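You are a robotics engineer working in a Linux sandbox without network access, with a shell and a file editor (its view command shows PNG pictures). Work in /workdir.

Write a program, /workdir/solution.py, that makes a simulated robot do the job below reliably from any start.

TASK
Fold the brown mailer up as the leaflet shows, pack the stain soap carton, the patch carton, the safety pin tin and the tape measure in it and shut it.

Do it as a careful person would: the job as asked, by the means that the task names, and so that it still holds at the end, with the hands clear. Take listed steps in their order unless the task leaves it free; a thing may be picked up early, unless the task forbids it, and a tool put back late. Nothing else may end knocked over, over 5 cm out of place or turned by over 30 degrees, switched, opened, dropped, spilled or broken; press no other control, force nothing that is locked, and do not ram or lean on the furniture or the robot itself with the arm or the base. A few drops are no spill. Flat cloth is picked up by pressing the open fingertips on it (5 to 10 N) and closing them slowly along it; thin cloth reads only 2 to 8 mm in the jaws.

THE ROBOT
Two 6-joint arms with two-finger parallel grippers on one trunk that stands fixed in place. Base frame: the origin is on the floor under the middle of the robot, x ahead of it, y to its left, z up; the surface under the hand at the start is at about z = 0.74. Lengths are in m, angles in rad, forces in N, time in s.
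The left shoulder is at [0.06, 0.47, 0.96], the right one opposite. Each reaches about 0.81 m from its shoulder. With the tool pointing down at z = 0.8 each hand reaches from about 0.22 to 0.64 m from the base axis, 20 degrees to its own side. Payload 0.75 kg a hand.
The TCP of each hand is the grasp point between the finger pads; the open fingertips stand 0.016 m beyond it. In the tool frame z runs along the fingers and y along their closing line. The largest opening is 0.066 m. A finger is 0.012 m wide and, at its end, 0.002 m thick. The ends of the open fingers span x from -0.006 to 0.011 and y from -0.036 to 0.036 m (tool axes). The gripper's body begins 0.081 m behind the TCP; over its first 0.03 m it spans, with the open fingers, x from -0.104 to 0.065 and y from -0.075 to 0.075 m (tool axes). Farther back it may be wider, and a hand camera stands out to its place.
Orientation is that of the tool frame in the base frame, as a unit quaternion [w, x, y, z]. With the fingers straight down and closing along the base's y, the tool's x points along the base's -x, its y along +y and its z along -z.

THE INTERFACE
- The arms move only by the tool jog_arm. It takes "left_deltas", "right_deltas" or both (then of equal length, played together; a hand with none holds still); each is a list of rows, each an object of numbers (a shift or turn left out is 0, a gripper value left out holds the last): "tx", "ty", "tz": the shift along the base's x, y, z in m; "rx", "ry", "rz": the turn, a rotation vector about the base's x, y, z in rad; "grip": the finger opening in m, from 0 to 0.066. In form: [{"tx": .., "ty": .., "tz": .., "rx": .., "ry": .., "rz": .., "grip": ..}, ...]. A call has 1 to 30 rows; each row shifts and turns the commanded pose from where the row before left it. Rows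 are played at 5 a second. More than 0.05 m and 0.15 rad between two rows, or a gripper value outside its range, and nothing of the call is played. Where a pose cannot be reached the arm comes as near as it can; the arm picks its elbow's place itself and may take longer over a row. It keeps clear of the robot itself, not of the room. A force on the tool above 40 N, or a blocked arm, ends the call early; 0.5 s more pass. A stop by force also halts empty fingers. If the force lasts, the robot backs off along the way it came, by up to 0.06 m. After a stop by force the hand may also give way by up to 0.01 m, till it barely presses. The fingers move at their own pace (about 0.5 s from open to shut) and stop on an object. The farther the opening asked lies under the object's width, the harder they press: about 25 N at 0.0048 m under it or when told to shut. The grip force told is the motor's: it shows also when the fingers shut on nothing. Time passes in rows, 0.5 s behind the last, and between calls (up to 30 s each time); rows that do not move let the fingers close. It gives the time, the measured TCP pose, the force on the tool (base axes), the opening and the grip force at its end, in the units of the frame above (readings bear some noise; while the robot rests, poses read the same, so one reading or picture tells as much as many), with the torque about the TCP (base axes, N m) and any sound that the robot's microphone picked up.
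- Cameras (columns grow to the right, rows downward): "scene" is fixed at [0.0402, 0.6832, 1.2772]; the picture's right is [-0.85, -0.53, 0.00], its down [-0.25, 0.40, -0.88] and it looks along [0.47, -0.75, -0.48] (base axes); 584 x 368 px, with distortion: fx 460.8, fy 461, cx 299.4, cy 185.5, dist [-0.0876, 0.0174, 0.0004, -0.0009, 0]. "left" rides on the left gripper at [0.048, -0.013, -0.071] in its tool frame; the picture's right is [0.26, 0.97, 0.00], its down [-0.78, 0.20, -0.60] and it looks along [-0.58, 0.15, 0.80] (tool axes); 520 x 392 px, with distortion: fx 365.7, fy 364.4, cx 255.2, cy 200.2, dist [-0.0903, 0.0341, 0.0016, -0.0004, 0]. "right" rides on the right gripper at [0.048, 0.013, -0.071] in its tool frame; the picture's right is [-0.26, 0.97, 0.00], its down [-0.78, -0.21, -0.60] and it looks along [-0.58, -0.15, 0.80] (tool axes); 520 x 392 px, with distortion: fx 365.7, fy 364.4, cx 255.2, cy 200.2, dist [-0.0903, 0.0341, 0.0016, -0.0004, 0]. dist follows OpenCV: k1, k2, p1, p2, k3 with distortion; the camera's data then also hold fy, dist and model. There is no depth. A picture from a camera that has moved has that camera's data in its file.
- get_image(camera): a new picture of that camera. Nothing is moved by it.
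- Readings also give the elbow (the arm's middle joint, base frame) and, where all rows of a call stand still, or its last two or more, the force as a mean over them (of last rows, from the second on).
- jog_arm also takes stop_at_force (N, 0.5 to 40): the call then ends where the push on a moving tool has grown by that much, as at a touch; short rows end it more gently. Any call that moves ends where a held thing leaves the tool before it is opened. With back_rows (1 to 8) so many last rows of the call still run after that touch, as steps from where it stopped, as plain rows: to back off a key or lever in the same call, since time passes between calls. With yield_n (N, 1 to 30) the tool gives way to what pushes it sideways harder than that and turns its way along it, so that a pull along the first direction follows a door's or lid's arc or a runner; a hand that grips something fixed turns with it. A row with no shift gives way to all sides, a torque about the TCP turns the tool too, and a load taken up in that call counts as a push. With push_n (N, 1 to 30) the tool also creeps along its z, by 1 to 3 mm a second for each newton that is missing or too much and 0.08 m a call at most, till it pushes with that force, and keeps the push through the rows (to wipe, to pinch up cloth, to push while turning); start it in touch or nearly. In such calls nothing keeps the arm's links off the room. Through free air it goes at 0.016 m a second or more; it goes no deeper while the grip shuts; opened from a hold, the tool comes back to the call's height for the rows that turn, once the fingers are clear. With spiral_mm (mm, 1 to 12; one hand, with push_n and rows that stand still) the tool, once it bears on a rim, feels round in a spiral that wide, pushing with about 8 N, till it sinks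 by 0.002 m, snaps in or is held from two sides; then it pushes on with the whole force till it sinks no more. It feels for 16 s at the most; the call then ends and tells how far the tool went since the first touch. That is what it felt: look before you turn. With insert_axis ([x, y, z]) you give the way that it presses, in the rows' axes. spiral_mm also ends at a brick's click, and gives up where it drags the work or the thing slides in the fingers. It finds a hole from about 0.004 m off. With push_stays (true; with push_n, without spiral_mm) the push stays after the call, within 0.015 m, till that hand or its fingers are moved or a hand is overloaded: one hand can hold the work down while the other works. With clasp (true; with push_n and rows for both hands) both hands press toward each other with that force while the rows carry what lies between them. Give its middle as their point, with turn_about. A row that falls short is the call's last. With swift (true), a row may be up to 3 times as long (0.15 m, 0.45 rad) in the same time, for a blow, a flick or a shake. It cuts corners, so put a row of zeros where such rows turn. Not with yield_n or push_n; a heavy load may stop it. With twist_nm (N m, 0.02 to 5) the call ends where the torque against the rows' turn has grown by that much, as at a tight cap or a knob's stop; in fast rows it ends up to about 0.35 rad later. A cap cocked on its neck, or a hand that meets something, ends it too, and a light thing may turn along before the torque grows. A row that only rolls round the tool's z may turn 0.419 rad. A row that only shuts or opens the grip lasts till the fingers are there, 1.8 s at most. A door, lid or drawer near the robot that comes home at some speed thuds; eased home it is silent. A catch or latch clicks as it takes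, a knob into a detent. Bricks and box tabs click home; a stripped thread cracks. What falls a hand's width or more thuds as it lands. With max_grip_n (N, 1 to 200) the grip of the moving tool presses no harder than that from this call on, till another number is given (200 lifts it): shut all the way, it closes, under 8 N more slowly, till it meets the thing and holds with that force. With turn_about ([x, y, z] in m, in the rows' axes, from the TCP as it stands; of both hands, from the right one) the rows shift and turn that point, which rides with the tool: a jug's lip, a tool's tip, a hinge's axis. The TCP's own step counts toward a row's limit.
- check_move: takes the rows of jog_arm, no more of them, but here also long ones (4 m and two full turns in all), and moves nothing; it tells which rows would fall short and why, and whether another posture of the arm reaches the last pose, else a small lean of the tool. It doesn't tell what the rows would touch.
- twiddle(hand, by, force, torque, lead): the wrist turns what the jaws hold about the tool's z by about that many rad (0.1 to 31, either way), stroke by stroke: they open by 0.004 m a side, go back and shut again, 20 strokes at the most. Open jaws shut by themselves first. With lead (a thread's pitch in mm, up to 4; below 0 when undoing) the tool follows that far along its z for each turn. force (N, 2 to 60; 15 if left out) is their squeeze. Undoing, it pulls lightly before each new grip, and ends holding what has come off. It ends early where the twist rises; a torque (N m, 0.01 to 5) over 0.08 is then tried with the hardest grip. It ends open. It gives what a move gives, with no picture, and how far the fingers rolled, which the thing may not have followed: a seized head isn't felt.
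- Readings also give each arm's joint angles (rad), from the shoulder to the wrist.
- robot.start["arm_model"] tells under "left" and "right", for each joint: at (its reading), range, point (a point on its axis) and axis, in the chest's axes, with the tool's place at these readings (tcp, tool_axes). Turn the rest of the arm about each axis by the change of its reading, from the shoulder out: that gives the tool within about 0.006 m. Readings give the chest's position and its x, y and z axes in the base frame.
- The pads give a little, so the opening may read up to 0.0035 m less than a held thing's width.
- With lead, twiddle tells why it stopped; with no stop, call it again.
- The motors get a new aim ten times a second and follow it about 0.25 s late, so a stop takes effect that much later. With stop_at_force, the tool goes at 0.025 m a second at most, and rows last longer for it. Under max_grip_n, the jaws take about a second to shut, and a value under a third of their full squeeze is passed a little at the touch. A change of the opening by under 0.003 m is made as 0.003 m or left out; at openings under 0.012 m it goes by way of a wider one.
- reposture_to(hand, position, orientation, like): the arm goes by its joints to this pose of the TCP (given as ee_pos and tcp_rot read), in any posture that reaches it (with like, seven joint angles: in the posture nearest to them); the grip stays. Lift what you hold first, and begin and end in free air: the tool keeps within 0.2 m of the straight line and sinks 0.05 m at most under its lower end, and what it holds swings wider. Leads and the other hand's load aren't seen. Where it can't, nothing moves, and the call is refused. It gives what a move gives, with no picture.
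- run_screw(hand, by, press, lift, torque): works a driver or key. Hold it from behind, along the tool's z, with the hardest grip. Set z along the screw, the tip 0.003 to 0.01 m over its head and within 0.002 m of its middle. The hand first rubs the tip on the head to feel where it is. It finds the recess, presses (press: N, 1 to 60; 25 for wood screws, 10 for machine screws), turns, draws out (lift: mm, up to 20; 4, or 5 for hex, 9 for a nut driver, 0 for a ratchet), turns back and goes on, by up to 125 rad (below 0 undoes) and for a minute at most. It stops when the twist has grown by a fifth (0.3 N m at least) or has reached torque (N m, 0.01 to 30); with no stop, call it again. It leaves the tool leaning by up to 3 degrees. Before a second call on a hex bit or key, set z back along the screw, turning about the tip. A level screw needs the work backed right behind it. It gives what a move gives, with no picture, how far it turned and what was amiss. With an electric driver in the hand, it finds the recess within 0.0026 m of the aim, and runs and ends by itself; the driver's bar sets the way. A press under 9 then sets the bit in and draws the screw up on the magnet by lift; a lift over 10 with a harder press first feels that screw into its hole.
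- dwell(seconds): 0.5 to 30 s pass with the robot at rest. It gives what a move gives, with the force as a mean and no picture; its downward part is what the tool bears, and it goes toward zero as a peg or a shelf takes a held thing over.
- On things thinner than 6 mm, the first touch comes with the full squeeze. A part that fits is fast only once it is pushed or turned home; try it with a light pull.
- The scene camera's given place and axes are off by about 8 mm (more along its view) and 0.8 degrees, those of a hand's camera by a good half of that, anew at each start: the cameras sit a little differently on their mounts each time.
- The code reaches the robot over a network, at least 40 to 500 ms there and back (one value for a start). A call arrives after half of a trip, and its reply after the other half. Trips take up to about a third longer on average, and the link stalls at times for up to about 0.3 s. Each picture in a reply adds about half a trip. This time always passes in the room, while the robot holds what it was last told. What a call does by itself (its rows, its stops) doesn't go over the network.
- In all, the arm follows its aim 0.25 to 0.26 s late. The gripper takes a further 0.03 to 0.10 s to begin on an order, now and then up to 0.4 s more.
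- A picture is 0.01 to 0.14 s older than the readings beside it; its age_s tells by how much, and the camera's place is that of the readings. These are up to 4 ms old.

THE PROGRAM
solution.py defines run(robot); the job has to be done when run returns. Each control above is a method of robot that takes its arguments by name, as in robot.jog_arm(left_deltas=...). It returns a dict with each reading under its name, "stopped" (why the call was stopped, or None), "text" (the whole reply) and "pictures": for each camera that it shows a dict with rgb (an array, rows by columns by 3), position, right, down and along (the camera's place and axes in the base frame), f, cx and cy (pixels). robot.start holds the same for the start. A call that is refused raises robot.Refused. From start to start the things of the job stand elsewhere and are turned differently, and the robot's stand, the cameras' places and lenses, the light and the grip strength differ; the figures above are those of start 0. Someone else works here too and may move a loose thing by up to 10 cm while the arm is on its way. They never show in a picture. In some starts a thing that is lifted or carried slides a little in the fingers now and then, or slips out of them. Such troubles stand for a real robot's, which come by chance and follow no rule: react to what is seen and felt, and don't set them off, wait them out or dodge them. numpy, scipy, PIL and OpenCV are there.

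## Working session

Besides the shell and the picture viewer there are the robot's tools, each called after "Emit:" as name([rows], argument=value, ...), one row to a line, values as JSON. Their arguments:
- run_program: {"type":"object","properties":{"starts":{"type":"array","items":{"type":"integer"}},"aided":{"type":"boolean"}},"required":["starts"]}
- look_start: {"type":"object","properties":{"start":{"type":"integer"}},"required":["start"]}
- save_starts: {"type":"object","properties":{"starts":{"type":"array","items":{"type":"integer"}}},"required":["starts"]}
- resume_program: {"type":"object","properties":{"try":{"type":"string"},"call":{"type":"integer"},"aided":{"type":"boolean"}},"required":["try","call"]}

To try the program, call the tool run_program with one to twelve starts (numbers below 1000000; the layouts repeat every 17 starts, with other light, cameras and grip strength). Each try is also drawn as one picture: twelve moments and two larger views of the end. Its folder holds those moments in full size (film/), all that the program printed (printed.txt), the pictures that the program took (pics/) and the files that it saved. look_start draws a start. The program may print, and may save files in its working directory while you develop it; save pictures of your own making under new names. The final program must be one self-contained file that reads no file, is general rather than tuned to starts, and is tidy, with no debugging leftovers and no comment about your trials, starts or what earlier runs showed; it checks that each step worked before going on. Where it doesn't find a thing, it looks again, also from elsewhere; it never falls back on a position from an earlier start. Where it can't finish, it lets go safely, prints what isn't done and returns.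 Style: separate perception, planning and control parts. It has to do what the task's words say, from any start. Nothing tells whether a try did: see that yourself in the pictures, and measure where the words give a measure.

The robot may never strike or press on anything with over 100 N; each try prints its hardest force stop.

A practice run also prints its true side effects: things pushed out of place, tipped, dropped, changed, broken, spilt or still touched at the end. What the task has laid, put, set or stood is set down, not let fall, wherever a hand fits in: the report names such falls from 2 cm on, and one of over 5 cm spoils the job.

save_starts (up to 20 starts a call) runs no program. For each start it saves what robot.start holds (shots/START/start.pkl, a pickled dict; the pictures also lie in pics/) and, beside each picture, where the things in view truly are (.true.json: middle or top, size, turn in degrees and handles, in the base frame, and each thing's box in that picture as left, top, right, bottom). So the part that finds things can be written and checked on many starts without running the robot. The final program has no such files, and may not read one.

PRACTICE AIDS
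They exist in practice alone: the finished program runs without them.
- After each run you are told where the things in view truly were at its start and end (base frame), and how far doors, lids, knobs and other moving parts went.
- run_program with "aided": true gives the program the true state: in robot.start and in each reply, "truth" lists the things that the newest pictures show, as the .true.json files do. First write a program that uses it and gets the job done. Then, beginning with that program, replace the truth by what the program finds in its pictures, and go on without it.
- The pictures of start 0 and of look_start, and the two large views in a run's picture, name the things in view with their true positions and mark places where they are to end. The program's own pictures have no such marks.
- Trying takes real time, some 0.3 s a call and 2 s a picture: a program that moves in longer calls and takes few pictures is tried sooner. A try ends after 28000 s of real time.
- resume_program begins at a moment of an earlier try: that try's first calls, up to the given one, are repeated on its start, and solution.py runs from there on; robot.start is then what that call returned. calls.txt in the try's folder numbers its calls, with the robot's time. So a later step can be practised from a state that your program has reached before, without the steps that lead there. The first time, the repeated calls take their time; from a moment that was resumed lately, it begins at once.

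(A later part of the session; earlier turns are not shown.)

```bash
cd /workdir && ls -la && wc -l src/*.py dev/*.py
```

```text
total 44
drwxr-xr-x  8 agent agent 4096 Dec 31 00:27 .
drwxr-xr-x 22 root  root  4096 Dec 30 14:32 ..
drwxr-xr-x  4 agent agent 4096 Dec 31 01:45 dev
drwxr-xr-x  2 agent agent 4096 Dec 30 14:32 pics
drwxr-xr-x 61 agent agent 4096 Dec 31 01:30 runs
drwxr-xr-x 19 agent agent 4096 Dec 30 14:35 shots
-rw-r--r--  1 agent agent  952 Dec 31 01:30 solution.py
drwxr-xr-x  3 agent agent 4096 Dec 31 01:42 src
drwxr-xr-x  3 agent agent 4096 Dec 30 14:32 start0
   211 src/a_geometry.py
   357 src/b_perception.py
   200 src/c_control.py
   172 src/d_skills.py
   380 src/e_steps.py
    18 dev/beam.py
    66 dev/blank.py
    19 dev/bundle.py
    31 dev/calfit.py
    24 dev/calfit2.py
    37 dev/calfit3.py
    92 dev/ctl.py
    53 dev/design.py
     7 dev/dry.py
     9 dev/ex.py
    42 dev/fing.py
    35 dev/geo.py
    17 dev/give.py
    25 dev/grip.py
    18 dev/ident.py
    15 dev/ident2.py
    23 dev/kin.py
   119 dev/lib.py
    14 dev/mont.py
    21 dev/proj0.py
    16 dev/rect.py
    24 dev/rect2.py
   123 dev/rig.py
    24 dev/s_pack.py
    12 dev/t_cal.py
    19 dev/tips.py
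   108 dev/view.py
  2331 total
```

```bash
cd /workdir && cat src/a_geometry.py
```

```text
"""Folds the brown mailer, packs the four goods into it and shuts it."""
import copy

import cv2
import numpy as np
from scipy.optimize import least_squares
from scipy.spatial.transform import Rotation

# =====================================================================================================
# Geometry: the arms and the mailer. Lengths are in mm, the mailer's angles in degrees.
# =====================================================================================================

DEG = np.pi / 180
TABLE = 740.0
BEAM_FRONT, BEAM_TOP = 180.0, 833.0
UP = np.array([0.0, 0.0, 1.0])
HANDS = ("left", "right")
SIDE = {"left": 1, "right": -1}
OTHER = {"left": "right", "right": "left"}


def sin(degrees):
    return np.sin(degrees * DEG)


def cos(degrees):
    return np.cos(degrees * DEG)


def unit(vector):
    vector = np.asarray(vector, float)
    return vector / np.linalg.norm(vector)


def cross(a, b):
    return np.array([a[1] * b[2] - a[2] * b[1], a[2] * b[0] - a[0] * b[2], a[0] * b[1] - a[1] * b[0]])


def turn(vector):
    """The rotation matrix of a rotation vector (rad)."""
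    return cv2.Rodrigues(np.asarray(vector, float))[0]


def turn_of(matrix):
    return Rotation.from_matrix(matrix).as_rotvec()


def heading(degrees):
    return np.array([cos(degrees), sin(degrees), 0.0])


def bearing(vector):
    return np.arctan2(vector[1], vector[0]) / DEG


def tool_axes(pointing, closing):
    z = unit(pointing)
    y = unit(closing - np.dot(closing, z) * z)
    return np.c_[cross(y, z), y, z]


def block(xs, ys, zs):
    return np.array([(x, y, z) for x in xs for y in ys for z in zs], float)


def fingertip(opening=0.0, finger=0):
    """The end of the finger on the tool's +y (1) or -y (-1) side, or the middle between them (0)."""
    return np.array([3.2, finger * opening / 2, 16.0])


def hand_parts(opening):
    """The corners of a hand's convex parts in its tool frame: two fingers, rail, body and two cameras."""
    finger = np.vstack([block((-1.7, 8), (0, 2), (16,)), block((-26, 23), (5, 29), (-50,)), block((-17, 17), (4, 31), (-75,))])
    return [(finger + (0, opening / 2, 0)) * (1, side, 1) for side in (-1, 1)] + [
        block((-17, 17), (-75, 75), (-78, -100)), block((-35, 25), (-37, 37), (-81, -230)),
        block((-104, -35), (-22, 22), (-85, -135)), block((17, 62), (-22, 22), (-66, -86))]


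class Chain:
    """Kinematics of one arm."""
    UPPER, FORE, HAND = np.array([59.55, 0.0, 300.0]), 300.0, 199.7
    RANGE = np.array([[-3.05, 3.05], [-1.81, 1.22], [0.04, 3.10], [-3.05, 3.05], [-1.83, 2.19], [-3.05, 3.05]])
    FLANGE = np.array([[0.0, 0, 1], [0, 1, 0], [-1, 0, 0]])

    def __init__(self, hand):
        self.sign = -SIDE[hand]
        self.shoulder = np.array([60.0, 470.0 * SIDE[hand], 960.0])

    def links(self, q):
        """The TCP, the tool's axes, and each joint's axis and a point on it."""
        s = self.sign
        waist = turn([0, 0, s * q[0]])
        elbow = self.shoulder + waist @ turn([0, q[1], 0]) @ self.UPPER
        fore = waist @ turn([0, q[1] + q[2] - np.pi / 2, 0])
        wrist = elbow + self.FORE * fore[:, 0]
        rolled = fore @ turn([s * q[3], 0, 0])
        bent = rolled @ turn([0, q[4], 0])
        axes = np.array([s * UP, waist[:, 1], waist[:, 1], s * fore[:, 0], rolled[:, 1], s * bent[:, 0]])
        points = np.array([self.shoulder, self.shoulder, elbow, wrist, wrist, wrist])
        return wrist + self.HAND * bent[:, 0], bent @ turn([s * q[5], 0, 0]) @ self.FLANGE, axes, points

    def pose(self, q):
        return self.links(q)[:2]

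    def joints(self, place, axes):
        """The joint angles for a pose, or None where it is out of reach."""
        wrist = place - self.HAND * axes[:, 2] - self.shoulder
        upper, offset = np.linalg.norm(self.UPPER), np.arctan2(self.UPPER[0], self.UPPER[2])
        bend = (wrist @ wrist - upper ** 2 - self.FORE ** 2) / (2 * upper * self.FORE)
        if abs(bend) > 1:
            return None
        bend, waist = np.arccos(bend), np.arctan2(wrist[1], wrist[0])
        lift = np.arctan2(np.hypot(*wrist[:2]), wrist[2])
        lift -= np.arctan2(self.FORE * np.sin(bend), upper + self.FORE * np.cos(bend))
        m = (turn([0, 0, waist]) @ turn([0, lift + bend - np.pi / 2, 0])).T @ axes @ self.FLANGE.T
        q = np.array([self.sign * waist, lift - offset, bend + offset, self.sign * np.arctan2(m[1, 0], -m[2, 0]),
                      np.arccos(np.clip(m[0, 0], -1, 1)), self.sign * np.arctan2(m[0, 1], m[0, 2])])
        return q if np.all((q > self.RANGE[:, 0]) & (q < self.RANGE[:, 1])) else None


CARD = 3.0
WALL_U, WALL_HEIGHT = 66.5, 62.8
LID_U, TUCK_U = 129.3, 259.3
EAR_V, OUTER_V, TOP_V, INNER_V, WING_V = 100.0, 103.3, 166.3, 173.1, 92.0


def mailer_panels():
    """name: (parent, a point of the crease, the crease's axis, the outline), all in the flat blank's frame:
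    u towards the lid, v to the left, w up. Parents come before their children."""
    def both(half):
        return half + [(u, -v) for u, v in half[::-1]]

    panels = {
        "base": (None, (0, 0), (0, 0), both([(-WALL_U, OUTER_V), (WALL_U, OUTER_V)])),
        "front": ("base", (-WALL_U, 0), (0, 1),
                  both([(-118.3, 0.1), (-121.5, 7.8), (-LID_U, 11), (-LID_U, EAR_V), (-WALL_U, EAR_V)])),
        "back": ("base", (WALL_U, 0), (0, -1), both([(WALL_U, EAR_V), (LID_U, EAR_V)])),
        "lid": ("back", (LID_U, 0), (0, -1), both([(LID_U, WING_V), (TUCK_U, WING_V)])),
        "tuck": ("lid", (TUCK_U, 0), (0, -1),
                 both([(TUCK_U, 87.3), (294.8, 87.3), (304.9, 84.4), (312.6, 76.5), (315.3, 66.5)])),
    }
    ear = [(69, EAR_V), (69, 158), (71, 160.8), (111, 160.8), (124.4, 136.3), (127, EAR_V)]
    tabs = [(u, v) for a, b in ((-45, -24), (24, 45)) for u, v in ((a, 232.4), (a + 1, 234.2), (b - 1, 234.2), (b, 232.4))]
    flaps = {
        "front ear": ("front", EAR_V, [(-u, v) for u, v in ear[::-1]]),
        "back ear": ("back", EAR_V, ear),
        "outer": ("base", OUTER_V, [(-67, OUTER_V), (-67, TOP_V), (67, TOP_V), (67, OUTER_V)]),
        "top": ("{} outer", TOP_V, [(-63.3, TOP_V), (-63, INNER_V), (63, INNER_V), (63.3, TOP_V)]),
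        "inner": ("{} top", INNER_V, [(-63, INNER_V), (-60.3, 232.4), *tabs, (60.3, 232.4), (63, INNER_V)]),
        "wing": ("lid", WING_V, [(131.7, WING_V), (133.1, 102.7), (141.2, 115.5), (150.9, 124.4), (161.2, 132.4),
                                 (186.6, 147), (235.3, 147), (253.7, WING_V)]),
    }
    for side, s in SIDE.items():
        for name, (parent, crease, outline) in flaps.items():
            panels[f"{side} {name}"] = (parent.format(side), (0, s * crease), (s, 0), [(u, s * v) for u, v in outline[::s]])
    return {name: (parent, np.array([*point, CARD / 2]), np.array([*axis, 0.0]), np.array(outline, float))
            for name, (parent, point, axis, outline) in panels.items()}


PANELS = mailer_panels()
CREASES = list(PANELS)[1:]


class Mailer:
    """Where the mailer is on the table and how far each of its creases is folded."""

    def __init__(self, x, y, yaw, folds=None):
        self.origin, self.yaw = np.array([x, y, TABLE], float), float(yaw)
        self.folds = {name: 0.0 for name in CREASES} | (folds or {})

    @property
    def state(self):
        return np.r_[self.origin[:2], self.yaw, [self.folds[name] for name in CREASES]]

    @staticmethod
    def of(state):
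        return Mailer(*state[:3], dict(zip(CREASES, state[3:])))

    def but(self, folds):
        return Mailer(*self.origin[:2], self.yaw, self.folds | folds)

    @property
    def axes(self):
        return turn(UP * self.yaw * DEG)

    def at(self, u, v, w=0.0):
        return self.origin + self.axes @ (u, v, w)

    def along(self, u, v, w=0.0):
        return self.axes @ (u, v, w)

    def local(self, place):
        return (place - self.origin) @ self.axes

    def frames(self):
        """For each panel, the turn and shift that take a point of the flat blank to where it is now."""
        frames = {"base": (self.axes, self.origin)}
        for name in CREASES:
            parent, point, axis, _ = PANELS[name]
            axes, origin = frames[parent]
            folded = axes @ turn(axis * self.folds[name] * DEG)
            frames[name] = (folded, origin + axes @ point - folded @ point)
        return frames

    def on(self, panel, u, v, w=CARD / 2):
        axes, origin = self.frames()[panel]
        return origin + axes @ (u, v, w)


# Length, width and height of the goods.
GOODS = {"patch carton": (80, 46, 17), "stain soap carton": (72, 44, 19), "safety pin tin": (50, 50, 18), "tape measure": (54, 50, 17)}
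```

```bash
cd /workdir && cat src/b_perception.py
```

```text
from a_geometry import *


# =====================================================================================================
# Perception: models of the mailer, the fingers and the goods are laid over the pictures' edges.
# =====================================================================================================

CARD_WARMTH, CARD_REDNESS = 0.45, 0.185
COARSE = 4
CAMERAS = ("scene", "left", "right")


def blurred(image, width):
    return cv2.GaussianBlur(image, (0, 0), width)


def sample(image, pixels):
    pixels = np.atleast_2d(pixels.astype("f4").T).T.reshape(len(pixels), -1, 2)
    return cv2.remap(image, pixels, None, cv2.INTER_LINEAR, borderValue=np.nan).squeeze()


def tints(rgb):
    """log(red / blue) and log(red / green), which hardly change with the light's strength."""
    logs = np.log(rgb + 2)
    return logs[..., 0] - logs[..., 2], logs[..., 0] - logs[..., 1]


def white_balance(picture):
    """The gains that make the table grey, from a picture that shows mostly table and card."""
    rgb = blurred(picture["rgb"].astype("f4"), 2)[::4, ::4]
    warmth, redness = tints(rgb[rgb.mean(2) > 80])
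    casts = np.arange(-0.25, 0.21, 0.01)
    cast = max(casts, key=lambda cast: sum(np.exp(-((warmth - cast - step) / 0.04) ** 2).sum() for step in (0, CARD_WARMTH)))
    card = warmth - cast > CARD_WARMTH / 2
    near = np.abs(warmth - cast - CARD_WARMTH * card) < 0.06
    return np.exp([0, np.median((redness - CARD_REDNESS * card)[near]), cast]).astype("f4")


class View:
    """A picture without its lens's distortion, with the camera's place and axes (right, down, along)."""

    def __init__(self, picture, gains, place, axes, doubt):
        self.focal, self.centre = np.array([picture["f"], picture.get("fy", picture["f"])]), np.array([picture["cx"], picture["cy"]])
        lens = np.vstack([np.c_[np.diag(self.focal), self.centre], UP])
        self.rgb = blurred(cv2.undistort(picture["rgb"], lens, np.array(picture.get("dist", np.zeros(5)))).astype("f4") * gains, 0.8)
        self.place, self.axes, self.doubt = place, axes, np.repeat([doubt[0], doubt[1] * DEG], 3)
        self.shape = self.rgb.shape[:2]
        warmth, redness = tints(blurred(self.rgb, 0.8))
        off = np.hypot((warmth - np.clip(warmth, CARD_WARMTH, 0.62)) / 0.2, (redness - 0.42 * warmth) / 0.075)
        self.card = np.clip(3 - 3 * off, -1, 1)
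        self.card[(self.rgb.max(2) < 62) & (self.card < 0.5)] = 0
        self.hidden = np.zeros(self.shape, "f4")
        self.hide([])

    def hide(self, parts):
        """Leaves out what may be covered by these convex parts of the robot."""
        for corners in parts:
            if ((corners - self.place) @ self.axes[:, 2]).min() > 0:
                cv2.fillConvexPoly(self.hidden, cv2.convexHull(self.pixels(corners).astype("i4")), 1)
        self.hidden = cv2.dilate(self.hidden, np.ones((5, 5), "u1"))
        self.evidence = cv2.resize(self.card * (1 - self.hidden), None, fx=1 / COARSE, fy=1 / COARSE, interpolation=cv2.INTER_AREA)

    def nudged(self, nudge):
        view = copy.copy(self)
        view.place, view.axes = self.place + nudge[:3], turn(nudge[3:]) @ self.axes
        return view

    def pixels(self, points):
        seen = (points - self.place) @ self.axes
        return self.centre + self.focal * seen[..., :2] / np.maximum(seen[..., 2:], 12)

    def silhouette(self, polygons, shrink=1):
        mask = np.zeros((self.shape[0] // shrink, self.shape[1] // shrink), "u1")
        corners = np.round(16 * ((self.pixels(np.vstack(polygons)) + 0.5) / shrink - 0.5)).astype("i4")
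        for polygon in np.split(corners, np.cumsum([len(polygon) for polygon in polygons[:-1]])):
            cv2.fillPoly(mask, [polygon], 1, shift=4)
        return mask

    def across(self, points, tangents, outward):
        """For points on edges: their pixels, the edges' outward normals there, and how many pixels they
        move along those for each mm in space."""
        pixels = self.pixels(points)
        slopes = np.stack([self.pixels(points + step) - pixels for step in np.eye(3) / 10], 1) * 10
        along = np.einsum("ni,nij->nj", tangents, slopes)
        normals = along[:, ::-1] * (1, -1) / (np.linalg.norm(along, axis=1, keepdims=True) + 1e-9)
        slopes = np.einsum("nij,nj->ni", slopes, normals)
        sign = np.sign((slopes * outward).sum(1, keepdims=True))
        return pixels, sign * normals, sign * slopes

    def edge_offsets(self, signal, pixels, normals, reach, inside=None):
        """How far along each normal the signal falls most steeply; NaN where it doesn't fall."""
        steps = np.arange(-reach - 3, reach + 3.1, 0.5)
        lines = pixels[:, None] + steps[:, None] * normals[:, None]
        values = sample(signal, lines).reshape(len(pixels), -1)
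        falls = (values[:, 4:-8] - values[:, 8:-4]) / (values[:, 2:-10] + 25)
        merit = falls * (1 - 0.4 * np.abs(steps[6:-6]) / reach)
        if inside is not None:
            within = sample(inside, lines).reshape(len(pixels), -1)
            merit *= (within[:, :-12] > 0.2) & (within[:, 12:] < 0.1) & (sample(self.hidden, lines[:, 6:-6]).reshape(len(pixels), -1) < 0.5)
        best = np.clip(np.nan_to_num(merit).argmax(1), 1, merit.shape[1] - 2)
        before, peak, after = np.take_along_axis(values[:, 4:-8] - values[:, 8:-4], best[:, None] + (-1, 0, 1), 1).T
        offsets = steps[6:-6][best] + np.clip(0.25 * (before - after) / np.minimum(before - 2 * peak + after, -1e-6), -0.5, 0.5)
        return np.where(merit[np.arange(len(best)), best] > 0.08, offsets, np.nan)


def climb(score, start, steps, rounds=3):
    """Pattern search for the best score, with steps that are halved from round to round."""
    best, top = np.array(start, float), score(start)
    for moves in np.diag(steps)[np.nonzero(steps)] / 2.0 ** np.arange(rounds)[:, None, None]:
        for _ in range(12):
            before = top
            for move in np.r_[moves, -moves]:
                value = score(best + move)
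                if value > top:
                    best, top = best + move, value
            if top == before:
                break
    return best


def refine(views, measure, reaches, start=(), prior=(), doubts=()):
    """Robust Gauss-Newton for a model's state and a nudge of each camera. measure(view, state, reach) gives
    edge points, their offsets and slopes, and the offsets' columns for the state."""
    size, state = len(start), np.r_[start, np.zeros(6 * len(views))]
    prior, weights = np.r_[prior, state[size:]], np.concatenate([doubts] + [view.doubt for view in views]) ** -2.0
    for reach in reaches:
        matrix, vector = np.diag(weights), weights * (prior - state)
        for first, view in zip(range(size, len(state), 6), views):
            view = view.nudged(state[first:first + 6])
            points, offsets, slopes, columns = measure(view, state[:size], reach)
            rows = np.zeros((len(points), len(state)))
            rows[:, :size], rows[:, first:first + 6] = columns, -np.c_[slopes, np.cross(points - view.place, slopes)]
            rows, offsets = rows[np.isfinite(offsets)], offsets[np.isfinite(offsets)]
            trust = 0.4 / (1 + (offsets / (0.3 * reach)) ** 2)
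            matrix, vector = matrix + rows.T @ (trust[:, None] * rows), vector + rows.T @ (trust * offsets)
        state = state + np.linalg.solve(matrix, vector)
    return state[:size], state[size:].reshape(-1, 6), np.linalg.inv(matrix)


# ----- the mailer

def rim_samples():
    """Points along both edges of each panel's rim, with the edge's direction and its two faces' normals."""
    rows, panels = [], []
    for index, (_, _, _, outline) in enumerate(PANELS.values()):
        sense = np.sign(cv2.contourArea(outline.astype("f4"), True))
        for a, b in zip(outline, np.roll(outline, -1, 0)):
            count, along = int(np.linalg.norm(b - a) / 5), unit(np.r_[b - a, 0])
            for share in (np.arange(count) + 0.5) / max(count, 1):
                rows += [((*(a + share * (b - a)), w), along, sense * cross(along, UP), face * UP) for w, face in ((0, -1), (CARD, 1))]
                panels += [index, index]
    return np.array(rows), np.array(panels)


def swung_by(panel):
    return [] if panel == "base" else [panel] + swung_by(PANELS[panel][0])


RIM, RIM_PANEL = rim_samples()
SWUNG = np.array([[crease in swung_by(panel) for crease in CREASES] for panel in PANELS])


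def faces(frames, levels=(CARD / 2,)):
    return [PANELS[name][3] @ axes[:, :2].T + origin + w * axes[:, 2] for name, (axes, origin) in frames.items() for w in levels]


def overlap(views, polygons):
    """How much more card than other things the views show where the polygons would be."""
    return sum(view.evidence[view.silhouette(polygons, COARSE) > 0].sum() for view in views)


def mailer_edges(view, state, reach):
    """The measure for the mailer: its outline against whatever is not card."""
    mailer = Mailer.of(state)
    frames = mailer.frames()
    axes, origins = (np.array(some) for some in zip(*frames.values()))
    points, tangents, rim, face = np.einsum("nij,nkj->kni", axes[RIM_PANEL], RIM)
    points = points + origins[RIM_PANEL]
    sight = view.place - points
    pixels, normals, slopes = view.across(points, tangents, rim + face)
    covered = view.silhouette(faces(frames, (0, CARD))) + view.hidden
    clear = (sample(covered, pixels + 2.2 * normals) < 0.3) & (sample(covered, pixels + 4 * normals) < 0.3)
    clear &= ((sight * rim).sum(1) * (sight * face).sum(1) < 0) & (sight @ view.axes[:, 2] < -40)
    clear &= np.linalg.norm(np.cross(sight, tangents), axis=1) > 0.25 * np.linalg.norm(sight, axis=1)
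    clear &= sample(np.abs(view.card), pixels - 3 * normals) > 0.1
    if not clear.any():
        return np.zeros((0, 3)), np.zeros(0), np.zeros((0, 3)), np.zeros((0, len(state)))
    points, slopes = points[clear], slopes[clear]
    offsets = view.edge_offsets(view.rgb[..., 0] - view.rgb[..., 2], pixels[clear], normals[clear], reach, view.card)
    hinges = np.array([(frames[name][0] @ PANELS[name][2], frames[name][0] @ PANELS[name][1] + frames[name][1]) for name in CREASES])
    moments = np.cross(points, slopes)
    swings = moments @ hinges[:, 0].T + slopes @ np.cross(hinges[:, 1], hinges[:, 0]).T
    yaw = moments[:, 2] + slopes @ cross(mailer.origin, UP)
    return points, offsets, slopes, np.c_[slopes[:, :2], DEG * yaw, DEG * swings * SWUNG[RIM_PANEL[clear]]]


def agreement(views, nudges, state):
    """How many points of the mailer's outline should show in the views, and the share of them that does."""
    offsets = np.concatenate([mailer_edges(view.nudged(nudge), state, 3)[1] for view, nudge in zip(views, nudges)])
    return len(offsets), np.sum(np.abs(offsets) < 1.5) / max(len(offsets), 1)


def search_table(views, mailer, reach, swing):
    """The best place and turn for the mailer, as it is folded, within a reach and a swing of where it was."""
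    polygons = faces(Mailer(0, 0, 0, mailer.folds).frames())
    corners, cuts = np.vstack(polygons), np.cumsum([len(polygon) for polygon in polygons[:-1]])

    def score(pose):
        return overlap(views, np.split(corners @ turn(UP * pose[2] * DEG).T + (*pose[:2], 0), cuts))
    shifts = np.linspace(-reach, reach, 2 * round(reach / 35) + 1)
    poses = sorted(mailer.state[:3] + block(shifts, shifts, np.linspace(-swing, swing, 2 * round(swing / 15) + 1)), key=score)
    return Mailer(*max((climb(score, pose, (16, 16, 8), 4) for pose in poses[-4:]), key=score), mailer.folds)


def fit_mailer(views, mailer, doubts):
    """The mailer's state that suits both the views and what was expected, its doubts, and the agreement."""
    def score(state):
        return overlap(views, faces(Mailer.of(state).frames())) - 4 * (((state - mailer.state) / doubts) ** 2).sum()
    state = mailer.state
    for index in 3 + np.nonzero(doubts[3:] > 4)[0]:
        state = max(state + np.outer(np.linspace(-3, 3, 13), np.eye(len(state))[index] * doubts[index]), key=score)
    state = climb(score, state, doubts * (doubts > 2.5), 2)
    state, nudges, spread = refine(views, mailer_edges, (12, 12, 8, 8, 5, 5, 3, 3, 2.5), state, mailer.state, doubts)
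    return Mailer.of(state), np.sqrt(np.diag(spread)[:len(state)]), agreement(views, nudges, state)


def track_mailer(views, mailer, doubts):
    """As fit_mailer, but where the outline doesn't agree, the mailer is also looked for round about."""
    found = fit_mailer(views, mailer, doubts)
    if found[2][1] < 0.6:
        other = fit_mailer(views, search_table(views, mailer, 105, 30), np.r_[8, 8, 4, doubts[3:]])
        if other[2][1] > found[2][1] + 0.1 and np.prod(other[2]) > np.prod(found[2]):
            return other
    return found


# ----- calibration

def camera_mount(hand, errors=np.zeros(6)):
    s = SIDE[hand]
    axes = Rotation.from_euler("ZYZ", (165.12 * s, 36.63, -90), degrees=True).as_matrix()
    return np.array([48.0, -12.7 * s, -70.7]) + errors[:3], turn(errors[3:]) @ axes


def stated_pose(picture):
    return 1000 * np.array(picture["position"]), Rotation.from_matrix(np.c_[picture["right"], picture["down"], picture["along"]]).as_matrix()


def locate_camera(view, mailer):
    """Where a camera really is, going by the flat blank: the view from there, the pose's spread, and the agreement."""
    polygons = faces(mailer.frames())
    swing = climb(lambda swing: overlap([view.nudged(np.r_[0, 0, 0, swing])], polygons), np.zeros(3), np.full(3, 2 * DEG))
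    view = view.nudged(np.r_[0, 0, 0, swing])

    def measure(view, _, reach):
        *found, columns = mailer_edges(view, mailer.state, reach)
        return *found, columns[:, :0]
    _, nudges, spread = refine([view], measure, (14, 14, 14, 8, 8, 5, 5, 3, 3, 2, 2))
    return view.nudged(nudges[0]), spread, agreement([view], nudges, mailer.state)


def locate_fingers(hand, pictures, gains):
    """The errors of a hand camera's mount and their spread, from the outline of the wide open fingers."""
    typical = np.percentile([picture["rgb"] for picture in pictures], 70, axis=0).astype("u1")
    view = View(pictures[0] | {"rgb": typical}, gains, *camera_mount(hand), (4, 0.4))
    edges = [((8.1, 35.4, 16), (0.208, 0.408, -1), (1, 0, 0), np.linspace(3, 30, 8)),
             ((8.1, 33, 16), (-1, 0, 0), (0, -1, 0.5), np.linspace(2, 8, 6)),
             ((-1.7, 33, 16), (-0.35, 0.094, -1), (-1, -1, 0), np.linspace(3, 45, 10))]
    points, tangents, outward = np.array([np.array([np.add(corner, step * np.array(along)), along, out]) * (1, side, 1)
                                          for side in (-1, 1) for corner, along, out, steps in edges for step in steps]).transpose(1, 0, 2)
    grey = view.rgb.mean(2)
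    darkness, logs = grey.max() - grey, np.log(grey + 5)

    def contrast(shift):
        pixels, normals, _ = view.nudged(np.r_[shift, 0, 0, 0]).across(points, tangents, outward)
        return np.nansum(np.minimum(sample(logs, pixels + 5 * normals) - sample(logs, pixels - 5 * normals), 0.6))

    def measure(view, _, reach):
        pixels, normals, slopes = view.across(points, tangents, outward)
        return points, view.edge_offsets(darkness, pixels, normals, reach), slopes, np.zeros((len(points), 0))
    shift = np.r_[max(block(*[np.arange(-12, 13, 2)] * 3), key=contrast), 0, 0, 0]
    _, nudges, spread = refine([view.nudged(shift)], measure, (9, 9, 5, 5, 3, 3))
    return shift + nudges[0], spread


class Eyes:
    """The three cameras, placed by the arms' readings and by what the calibration found."""
    BEAM = [block((60, BEAM_FRONT), (y, y + 80), (790, BEAM_TOP)) for y in range(-560, 500, 80)]
    ARM_DOUBTS = np.r_[DEG * np.array([1.5, 1.5, 1.5, 3, 3, 3]), 8, 8, 8, np.full(3, 0.5 * DEG), DEG * np.array([0, 0.2, 0.2, 1.5, 1.5, 1.5])]

    def __init__(self, robot, arms):
        self.robot, self.arms = robot, arms
        self.gains = {camera: white_balance(picture) for camera, picture in robot.start["pictures"].items()}
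        self.mounts, self.scene = {hand: np.zeros(6) for hand in HANDS}, stated_pose(robot.start["pictures"]["scene"])

    def picture(self, camera):
        return self.robot.get_image(camera=camera)["pictures"][camera]

    def readings(self, hand, picture):
        """The joint readings that belong to a picture."""
        (place, axes), (offset, slant) = stated_pose(picture), camera_mount(hand)
        q = self.arms[hand].chain.joints(place - axes @ slant.T @ offset, axes @ slant.T)
        return self.arms[hand].q if q is None else q

    def camera_pose(self, hand, q, errors, mount):
        (place, axes), (offset, slant) = self.arms[hand].pose(q, errors), camera_mount(hand, mount)
        return place + axes @ offset, axes @ slant

    def view(self, camera, doubt, picture=None):
        picture = picture or self.picture(camera)
        if camera == "scene":
            pose = self.scene
        else:
            pose = self.camera_pose(camera, self.readings(camera, picture), self.arms[camera].errors, self.mounts[camera])
        view, parts = View(picture, self.gains[camera], *pose, doubt), list(self.BEAM)
        for hand, arm in self.arms.items():
            place, axes = arm.pose()
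            parts += [place + corners @ axes.T for corners in hand_parts(arm.opening)[:2 if hand == camera else 6]]
        view.hide(parts)
        return view

    def sighting(self, hand, mailer):
        """A picture of the flat blank from a hand, with the camera's pose that it shows."""
        picture = self.picture(hand)
        return picture, *locate_camera(self.view(hand, (15, 4), picture), mailer)

    def calibrate(self, sightings, mailer):
        """Fits the errors of both arms and their cameras' mounts, and the blank's true place, to the sightings."""
        floor, terms = np.diag(np.repeat([0.5, 0.1 * DEG], 3) ** 2), []
        for hand, some in sightings.items():
            good = [(self.readings(hand, picture), view, np.linalg.cholesky(np.linalg.inv(spread + floor)))
                    for picture, view, spread, (count, share) in some if count > 40 and share > 0.7]
            if len(good) < 5:
                return None
            mount, spread = locate_fingers(hand, [picture for picture, *_ in some], self.gains[hand])
            terms.append((hand, good, mount, np.linalg.cholesky(np.linalg.inv(spread))))
        scales = np.r_[np.tile(np.r_[self.ARM_DOUBTS, 4, 4, 4, np.full(3, 0.4 * DEG)], 2), 50, 50, 10]

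        def residuals(x):
            *errors, shift = np.split(x * scales, [24, 48])
            blank, rows = Mailer(*(mailer.state[:3] + shift)), [x]
            back = mailer.axes @ blank.axes.T
            for (hand, good, mount, weights), error in zip(terms, errors):
                rows.append((error[18:] - mount) @ weights)
                for q, view, weights in good:
                    place, axes = self.camera_pose(hand, q, error[:18], error[18:])
                    rows.append(np.r_[mailer.at(*blank.local(place)) - view.place, turn_of(back @ axes @ view.axes.T)] @ weights)
            return np.concatenate(rows)
        rough = least_squares(residuals, np.zeros(len(scales)), loss="soft_l1", f_scale=2, max_nfev=15)
        self.report = least_squares(residuals, rough.x, loss="cauchy", f_scale=2.5, max_nfev=10)
        *errors, shift = np.split(self.report.x * scales, [24, 48])
        for hand, error in zip(sightings, errors):
            self.arms[hand].errors, self.mounts[hand] = error[:18], error[18:]
        blank = Mailer(*(mailer.state[:3] + shift))
        view = locate_camera(self.view("scene", (10, 1)), blank)[0]
        self.scene = view.place, view.axes
        return blank
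```

```bash
cd /workdir && cat src/c_control.py
```

```text
from b_perception import *


# =====================================================================================================
# Control: soft, sagging joints are steered by a model of their give and friction.
# =====================================================================================================

STILL = {"tx": 0.0}
HAND_CORNERS = np.vstack(hand_parts(66))


class Trouble(Exception):
    """A step could not be done."""


class Aim:
    """A pose for a hand: a point of its fingers (in tool axes) at a place, with the force that it is to exert."""

    def __init__(self, place, axes, tip=(0, 0, 0), grip=None, push=(0, 0, 0), pace=None, twist=None, by_joints=False, leaning=False):
        self.place, self.axes, self.tip = place - axes @ tip, axes, np.asarray(tip, float)
        self.grip, self.push = grip, np.asarray(push, float)
        self.pace, self.twist, self.by_joints, self.leaning = pace, twist, by_joints, leaning

    def drawn_back(self, distance, by_joints=True):
        """The same aim, further back along the fingers."""
        return Aim(self.place - distance * self.axes[:, 2], self.axes, grip=self.grip, by_joints=by_joints)


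class Grip:
    """The hand stands still until its fingers have reached an opening or met something."""

    def __init__(self, opening):
        self.opening = opening


class Arm:
    SAG = np.array([0.0027, 0.0027, 0.0033, 0.0135, 0.0072, 0.0135])
    GIVE = np.array([0.009, 0.0042, 0.0048, 0.035, 0.013, 0.035])
    FRICTION = np.array([0.0051, 0.0012, 0.004, 0.0022, 0.002, 0.005])
    FRICTION_PER_LOAD = np.array([0, 0.0015, 0.0008, 0.0015, 0.0015, 0])

    def __init__(self, hand, reply):
        self.hand, self.chain = hand, Chain(hand)
        self.errors = np.zeros(18)
        self.read(reply)
        self.anchor()

    def read(self, reply):
        w, x, y, z = reply[self.hand + "_tcp_rot"]
        self.q = np.array(reply[self.hand + "_joint angles"])[[0, 1, 3, 4, 5, 6]]
        solved = self.chain.joints(1000 * np.array(reply[self.hand + "_ee_pos"]), Rotation.from_quat([x, y, z, w]).as_matrix())
        if solved is not None and np.abs(solved - self.q).max() < 0.01:
            self.q = (self.q + solved) / 2
        self.force = np.array(reply.get(self.hand + "_mean force", reply[self.hand + "_wrist_force"]))
        self.moment = np.array(reply[self.hand + "_moment"])
        self.opening, self.squeeze = 1000 * reply[self.hand + "_opening"], reply[self.hand + "_grasp_force"]

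    def anchor(self):
        """Starts afresh from the measured pose, as the robot does after a stop."""
        self.slip, self.goal, self.push, self.settled = np.zeros(6), self.q.copy(), np.zeros(3), 0
        self.command = self.chain.pose(self.servo(self.q))

    def load(self, q):
        """The joint torques (N m) from the arm's weight."""
        _, tool, axes, points = self.chain.links(q)
        shoulder, elbow, wrist = points[0], points[2], points[3]
        masses = ((0.79, shoulder + 0.69 * (elbow - shoulder), 2), (0.32, elbow + 0.35 * (wrist - elbow), 3),
                  (0.41, elbow + 0.84 * (wrist - elbow), 4), (0.12, wrist + 46 * tool[:, 2], 5),
                  (0.6, wrist + 110 * tool[:, 2] - 15 * tool[:, 0], 6))
        moments = np.zeros((6, 3))
        for mass, centre, joints in masses:
            moments[:joints, :2] += 9.81 * mass * (centre - points[:joints])[:, 1::-1] * (-1, 1)
        return (moments * axes).sum(1) / 1000

    def servo(self, q, push=np.zeros(3), tip=np.zeros(3)):
        """The joint angles to ask for, so that the arm stands at q and pushes with a point of its fingers."""
        place, tool, axes, points = self.chain.links(q)
        load, effort = self.load(q), (np.cross(place + tool @ tip - points, push) * axes).sum(1) / 1000
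        friction = self.slip * (self.FRICTION + self.FRICTION_PER_LOAD * np.abs(load - effort))
        return q - self.SAG * load + self.GIVE * effort + friction

    def pose(self, q=None, errors=None):
        """The true pose of the TCP. errors: joint offsets, shift and turn of the arm's foot, and the joints' flex."""
        q, errors = self.q if q is None else q, self.errors if errors is None else errors
        place, axes = self.chain.pose(q + errors[:6] + errors[12:18] * self.load(q))
        foot = turn(errors[9:12])
        return self.chain.shoulder + errors[6:9] + foot @ (place - self.chain.shoulder), foot @ axes

    def where(self, tip):
        place, axes = self.pose()
        return place + axes @ tip

    def readings_for(self, place, axes):
        foot = turn(self.errors[9:12])
        q = self.chain.joints(self.chain.shoulder + (place - self.errors[6:9] - self.chain.shoulder) @ foot, foot.T @ axes)
        if q is None:
            raise Trouble(f"the {self.hand} hand cannot reach {np.round(place)}")
        q = q - self.errors[:6]
        return q - self.errors[12:18] * self.load(q)

    def stretch(self, aim):
        """How far the wrist is from the shoulder at an aim."""
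        return np.linalg.norm(aim.place - Chain.HAND * aim.axes[:, 2] - self.chain.shoulder)

    def reaches(self, aim):
        return self.stretch(aim) < 590 and self.chain.joints(aim.place, aim.axes) is not None

    def arched(self, first, last):
        """The way by joints as a function of its share, with the shoulder lifted in the middle just so far
        that the hand neither sags nor brushes the beam that the arms stand on."""
        def corners(q):
            place, axes = self.chain.pose(q)
            return place + HAND_CORNERS @ axes.T

        def way(share):
            return first + share * (last - first) - (0, lift * np.sin(np.pi * share), 0, 0, 0, 0)

        def off_beam(points):
            return np.maximum(points[:, 0] - BEAM_FRONT, points[:, 2] - BEAM_TOP).min()
        ends = np.vstack([corners(first), corners(last)])
        for lift in np.arange(0, 0.31, 0.05):
            points = np.vstack([corners(way(share)) for share in np.arange(0.15, 0.9, 0.1)])
            if points[:, 2].min() > ends[:, 2].min() - 5 and off_beam(points) > min(35, off_beam(ends)):
                break
        return way

    def steps(self, aim, pace, twist):
        """How many rows it takes to reach an aim, at pace mm and twist rad a row at most."""
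        if isinstance(aim, Grip):
            return 1
        place, axes = self.pose(self.goal)
        joints = np.abs(self.readings_for(aim.place, aim.axes) - self.goal).max() if aim.by_joints else 0
        count = max(np.linalg.norm(aim.place - place) / (aim.pace or pace), np.linalg.norm(aim.push - self.push) / 6,
                    max(np.linalg.norm(turn_of(aim.axes @ axes.T)), joints) / (aim.twist or twist), 1)
        return int(np.ceil(count - 0.02))

    def rows(self, aim, count):
        """The rows of jog_arm that lead to an aim."""
        if isinstance(aim, Grip):
            return self.rows_to(*self.command, aim.opening) + [STILL] * (count - 1)
        first, last, push, rows = self.goal, self.readings_for(aim.place, aim.axes), self.push, []
        place, axes = self.pose(first)
        shift, swing = aim.place - place, turn_of(aim.axes @ axes.T)
        way = self.arched(first, last) if aim.by_joints else lambda share: self.readings_for(place + share * shift, turn(share * swing) @ axes)
        for share in np.arange(1, count + 1) / count:
            q = way(share)
            if not aim.leaning:
                self.slip = np.clip(self.slip + (q - self.goal) / 0.002, -1, 1)
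            self.goal, self.push = q, push + share * (aim.push - push)
            rows += self.rows_to(*self.chain.pose(self.servo(q, self.push, aim.tip)), aim.grip)
        return rows

    def rows_to(self, place, axes, grip):
        step = np.r_[(place - self.command[0]) / 1000, turn_of(axes @ self.command[1].T)]
        count = int(max(np.linalg.norm(step[:3]) / 0.0495, np.linalg.norm(step[3:]) / 0.149)) + 1
        row = dict(zip(("tx", "ty", "tz", "rx", "ry", "rz"), (step / count).round(8).tolist()))
        if grip is not None:
            row["grip"] = float(grip) / 1000
        self.command = place, axes
        return [row] * count

    def settle(self):
        """In free air the readings tell where the robot's commanded pose really is."""
        self.settled += 1
        gain = max(1 / self.settled, 0.3)
        (place, axes), (seen_place, seen_axes) = self.command, self.chain.pose(self.servo(self.q))
        self.command = place + gain * (seen_place - place), axes @ turn(gain * turn_of(axes.T @ seen_axes))


class Hands:
    def __init__(self, robot):
        self.robot = robot
        self.arms = {hand: Arm(hand, robot.start) for hand in HANDS}

    def __getitem__(self, hand):
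        return self.arms[hand]

    def move(self, aims, pace=45, twist=0.14, wait=0.0, free=(), together=False, **options):
        """Leads each hand in aims through its list, in step with the other if together. free names the hands
        that end in free air. Gives the text of the replies."""
        rows = {hand: [] for hand in aims}
        for stage in range(max(map(len, aims.values()))):
            counts = {hand: self.arms[hand].steps(way[stage], pace, twist) for hand, way in aims.items() if stage < len(way)}
            for hand, count in counts.items():
                rows[hand] += self.arms[hand].rows(aims[hand][stage], max(counts.values()) if together else count)
        length = max(map(len, rows.values())) + round(5 * wait)
        rows = {hand: some + [STILL] * (length - len(some)) for hand, some in rows.items()}
        heard = ""
        for first in range(0, length, 30):
            reply = self.robot.jog_arm(**{hand + "_deltas": some[first:first + 30] for hand, some in rows.items()}, **options)
            heard += reply["text"]
            for arm in self.arms.values():
                arm.read(reply)
            if reply["stopped"]:
                for arm in self.arms.values():
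                    arm.anchor()
                raise Trouble(reply["stopped"])
        for hand in free:
            self.arms[hand].settle()
        return heard
```

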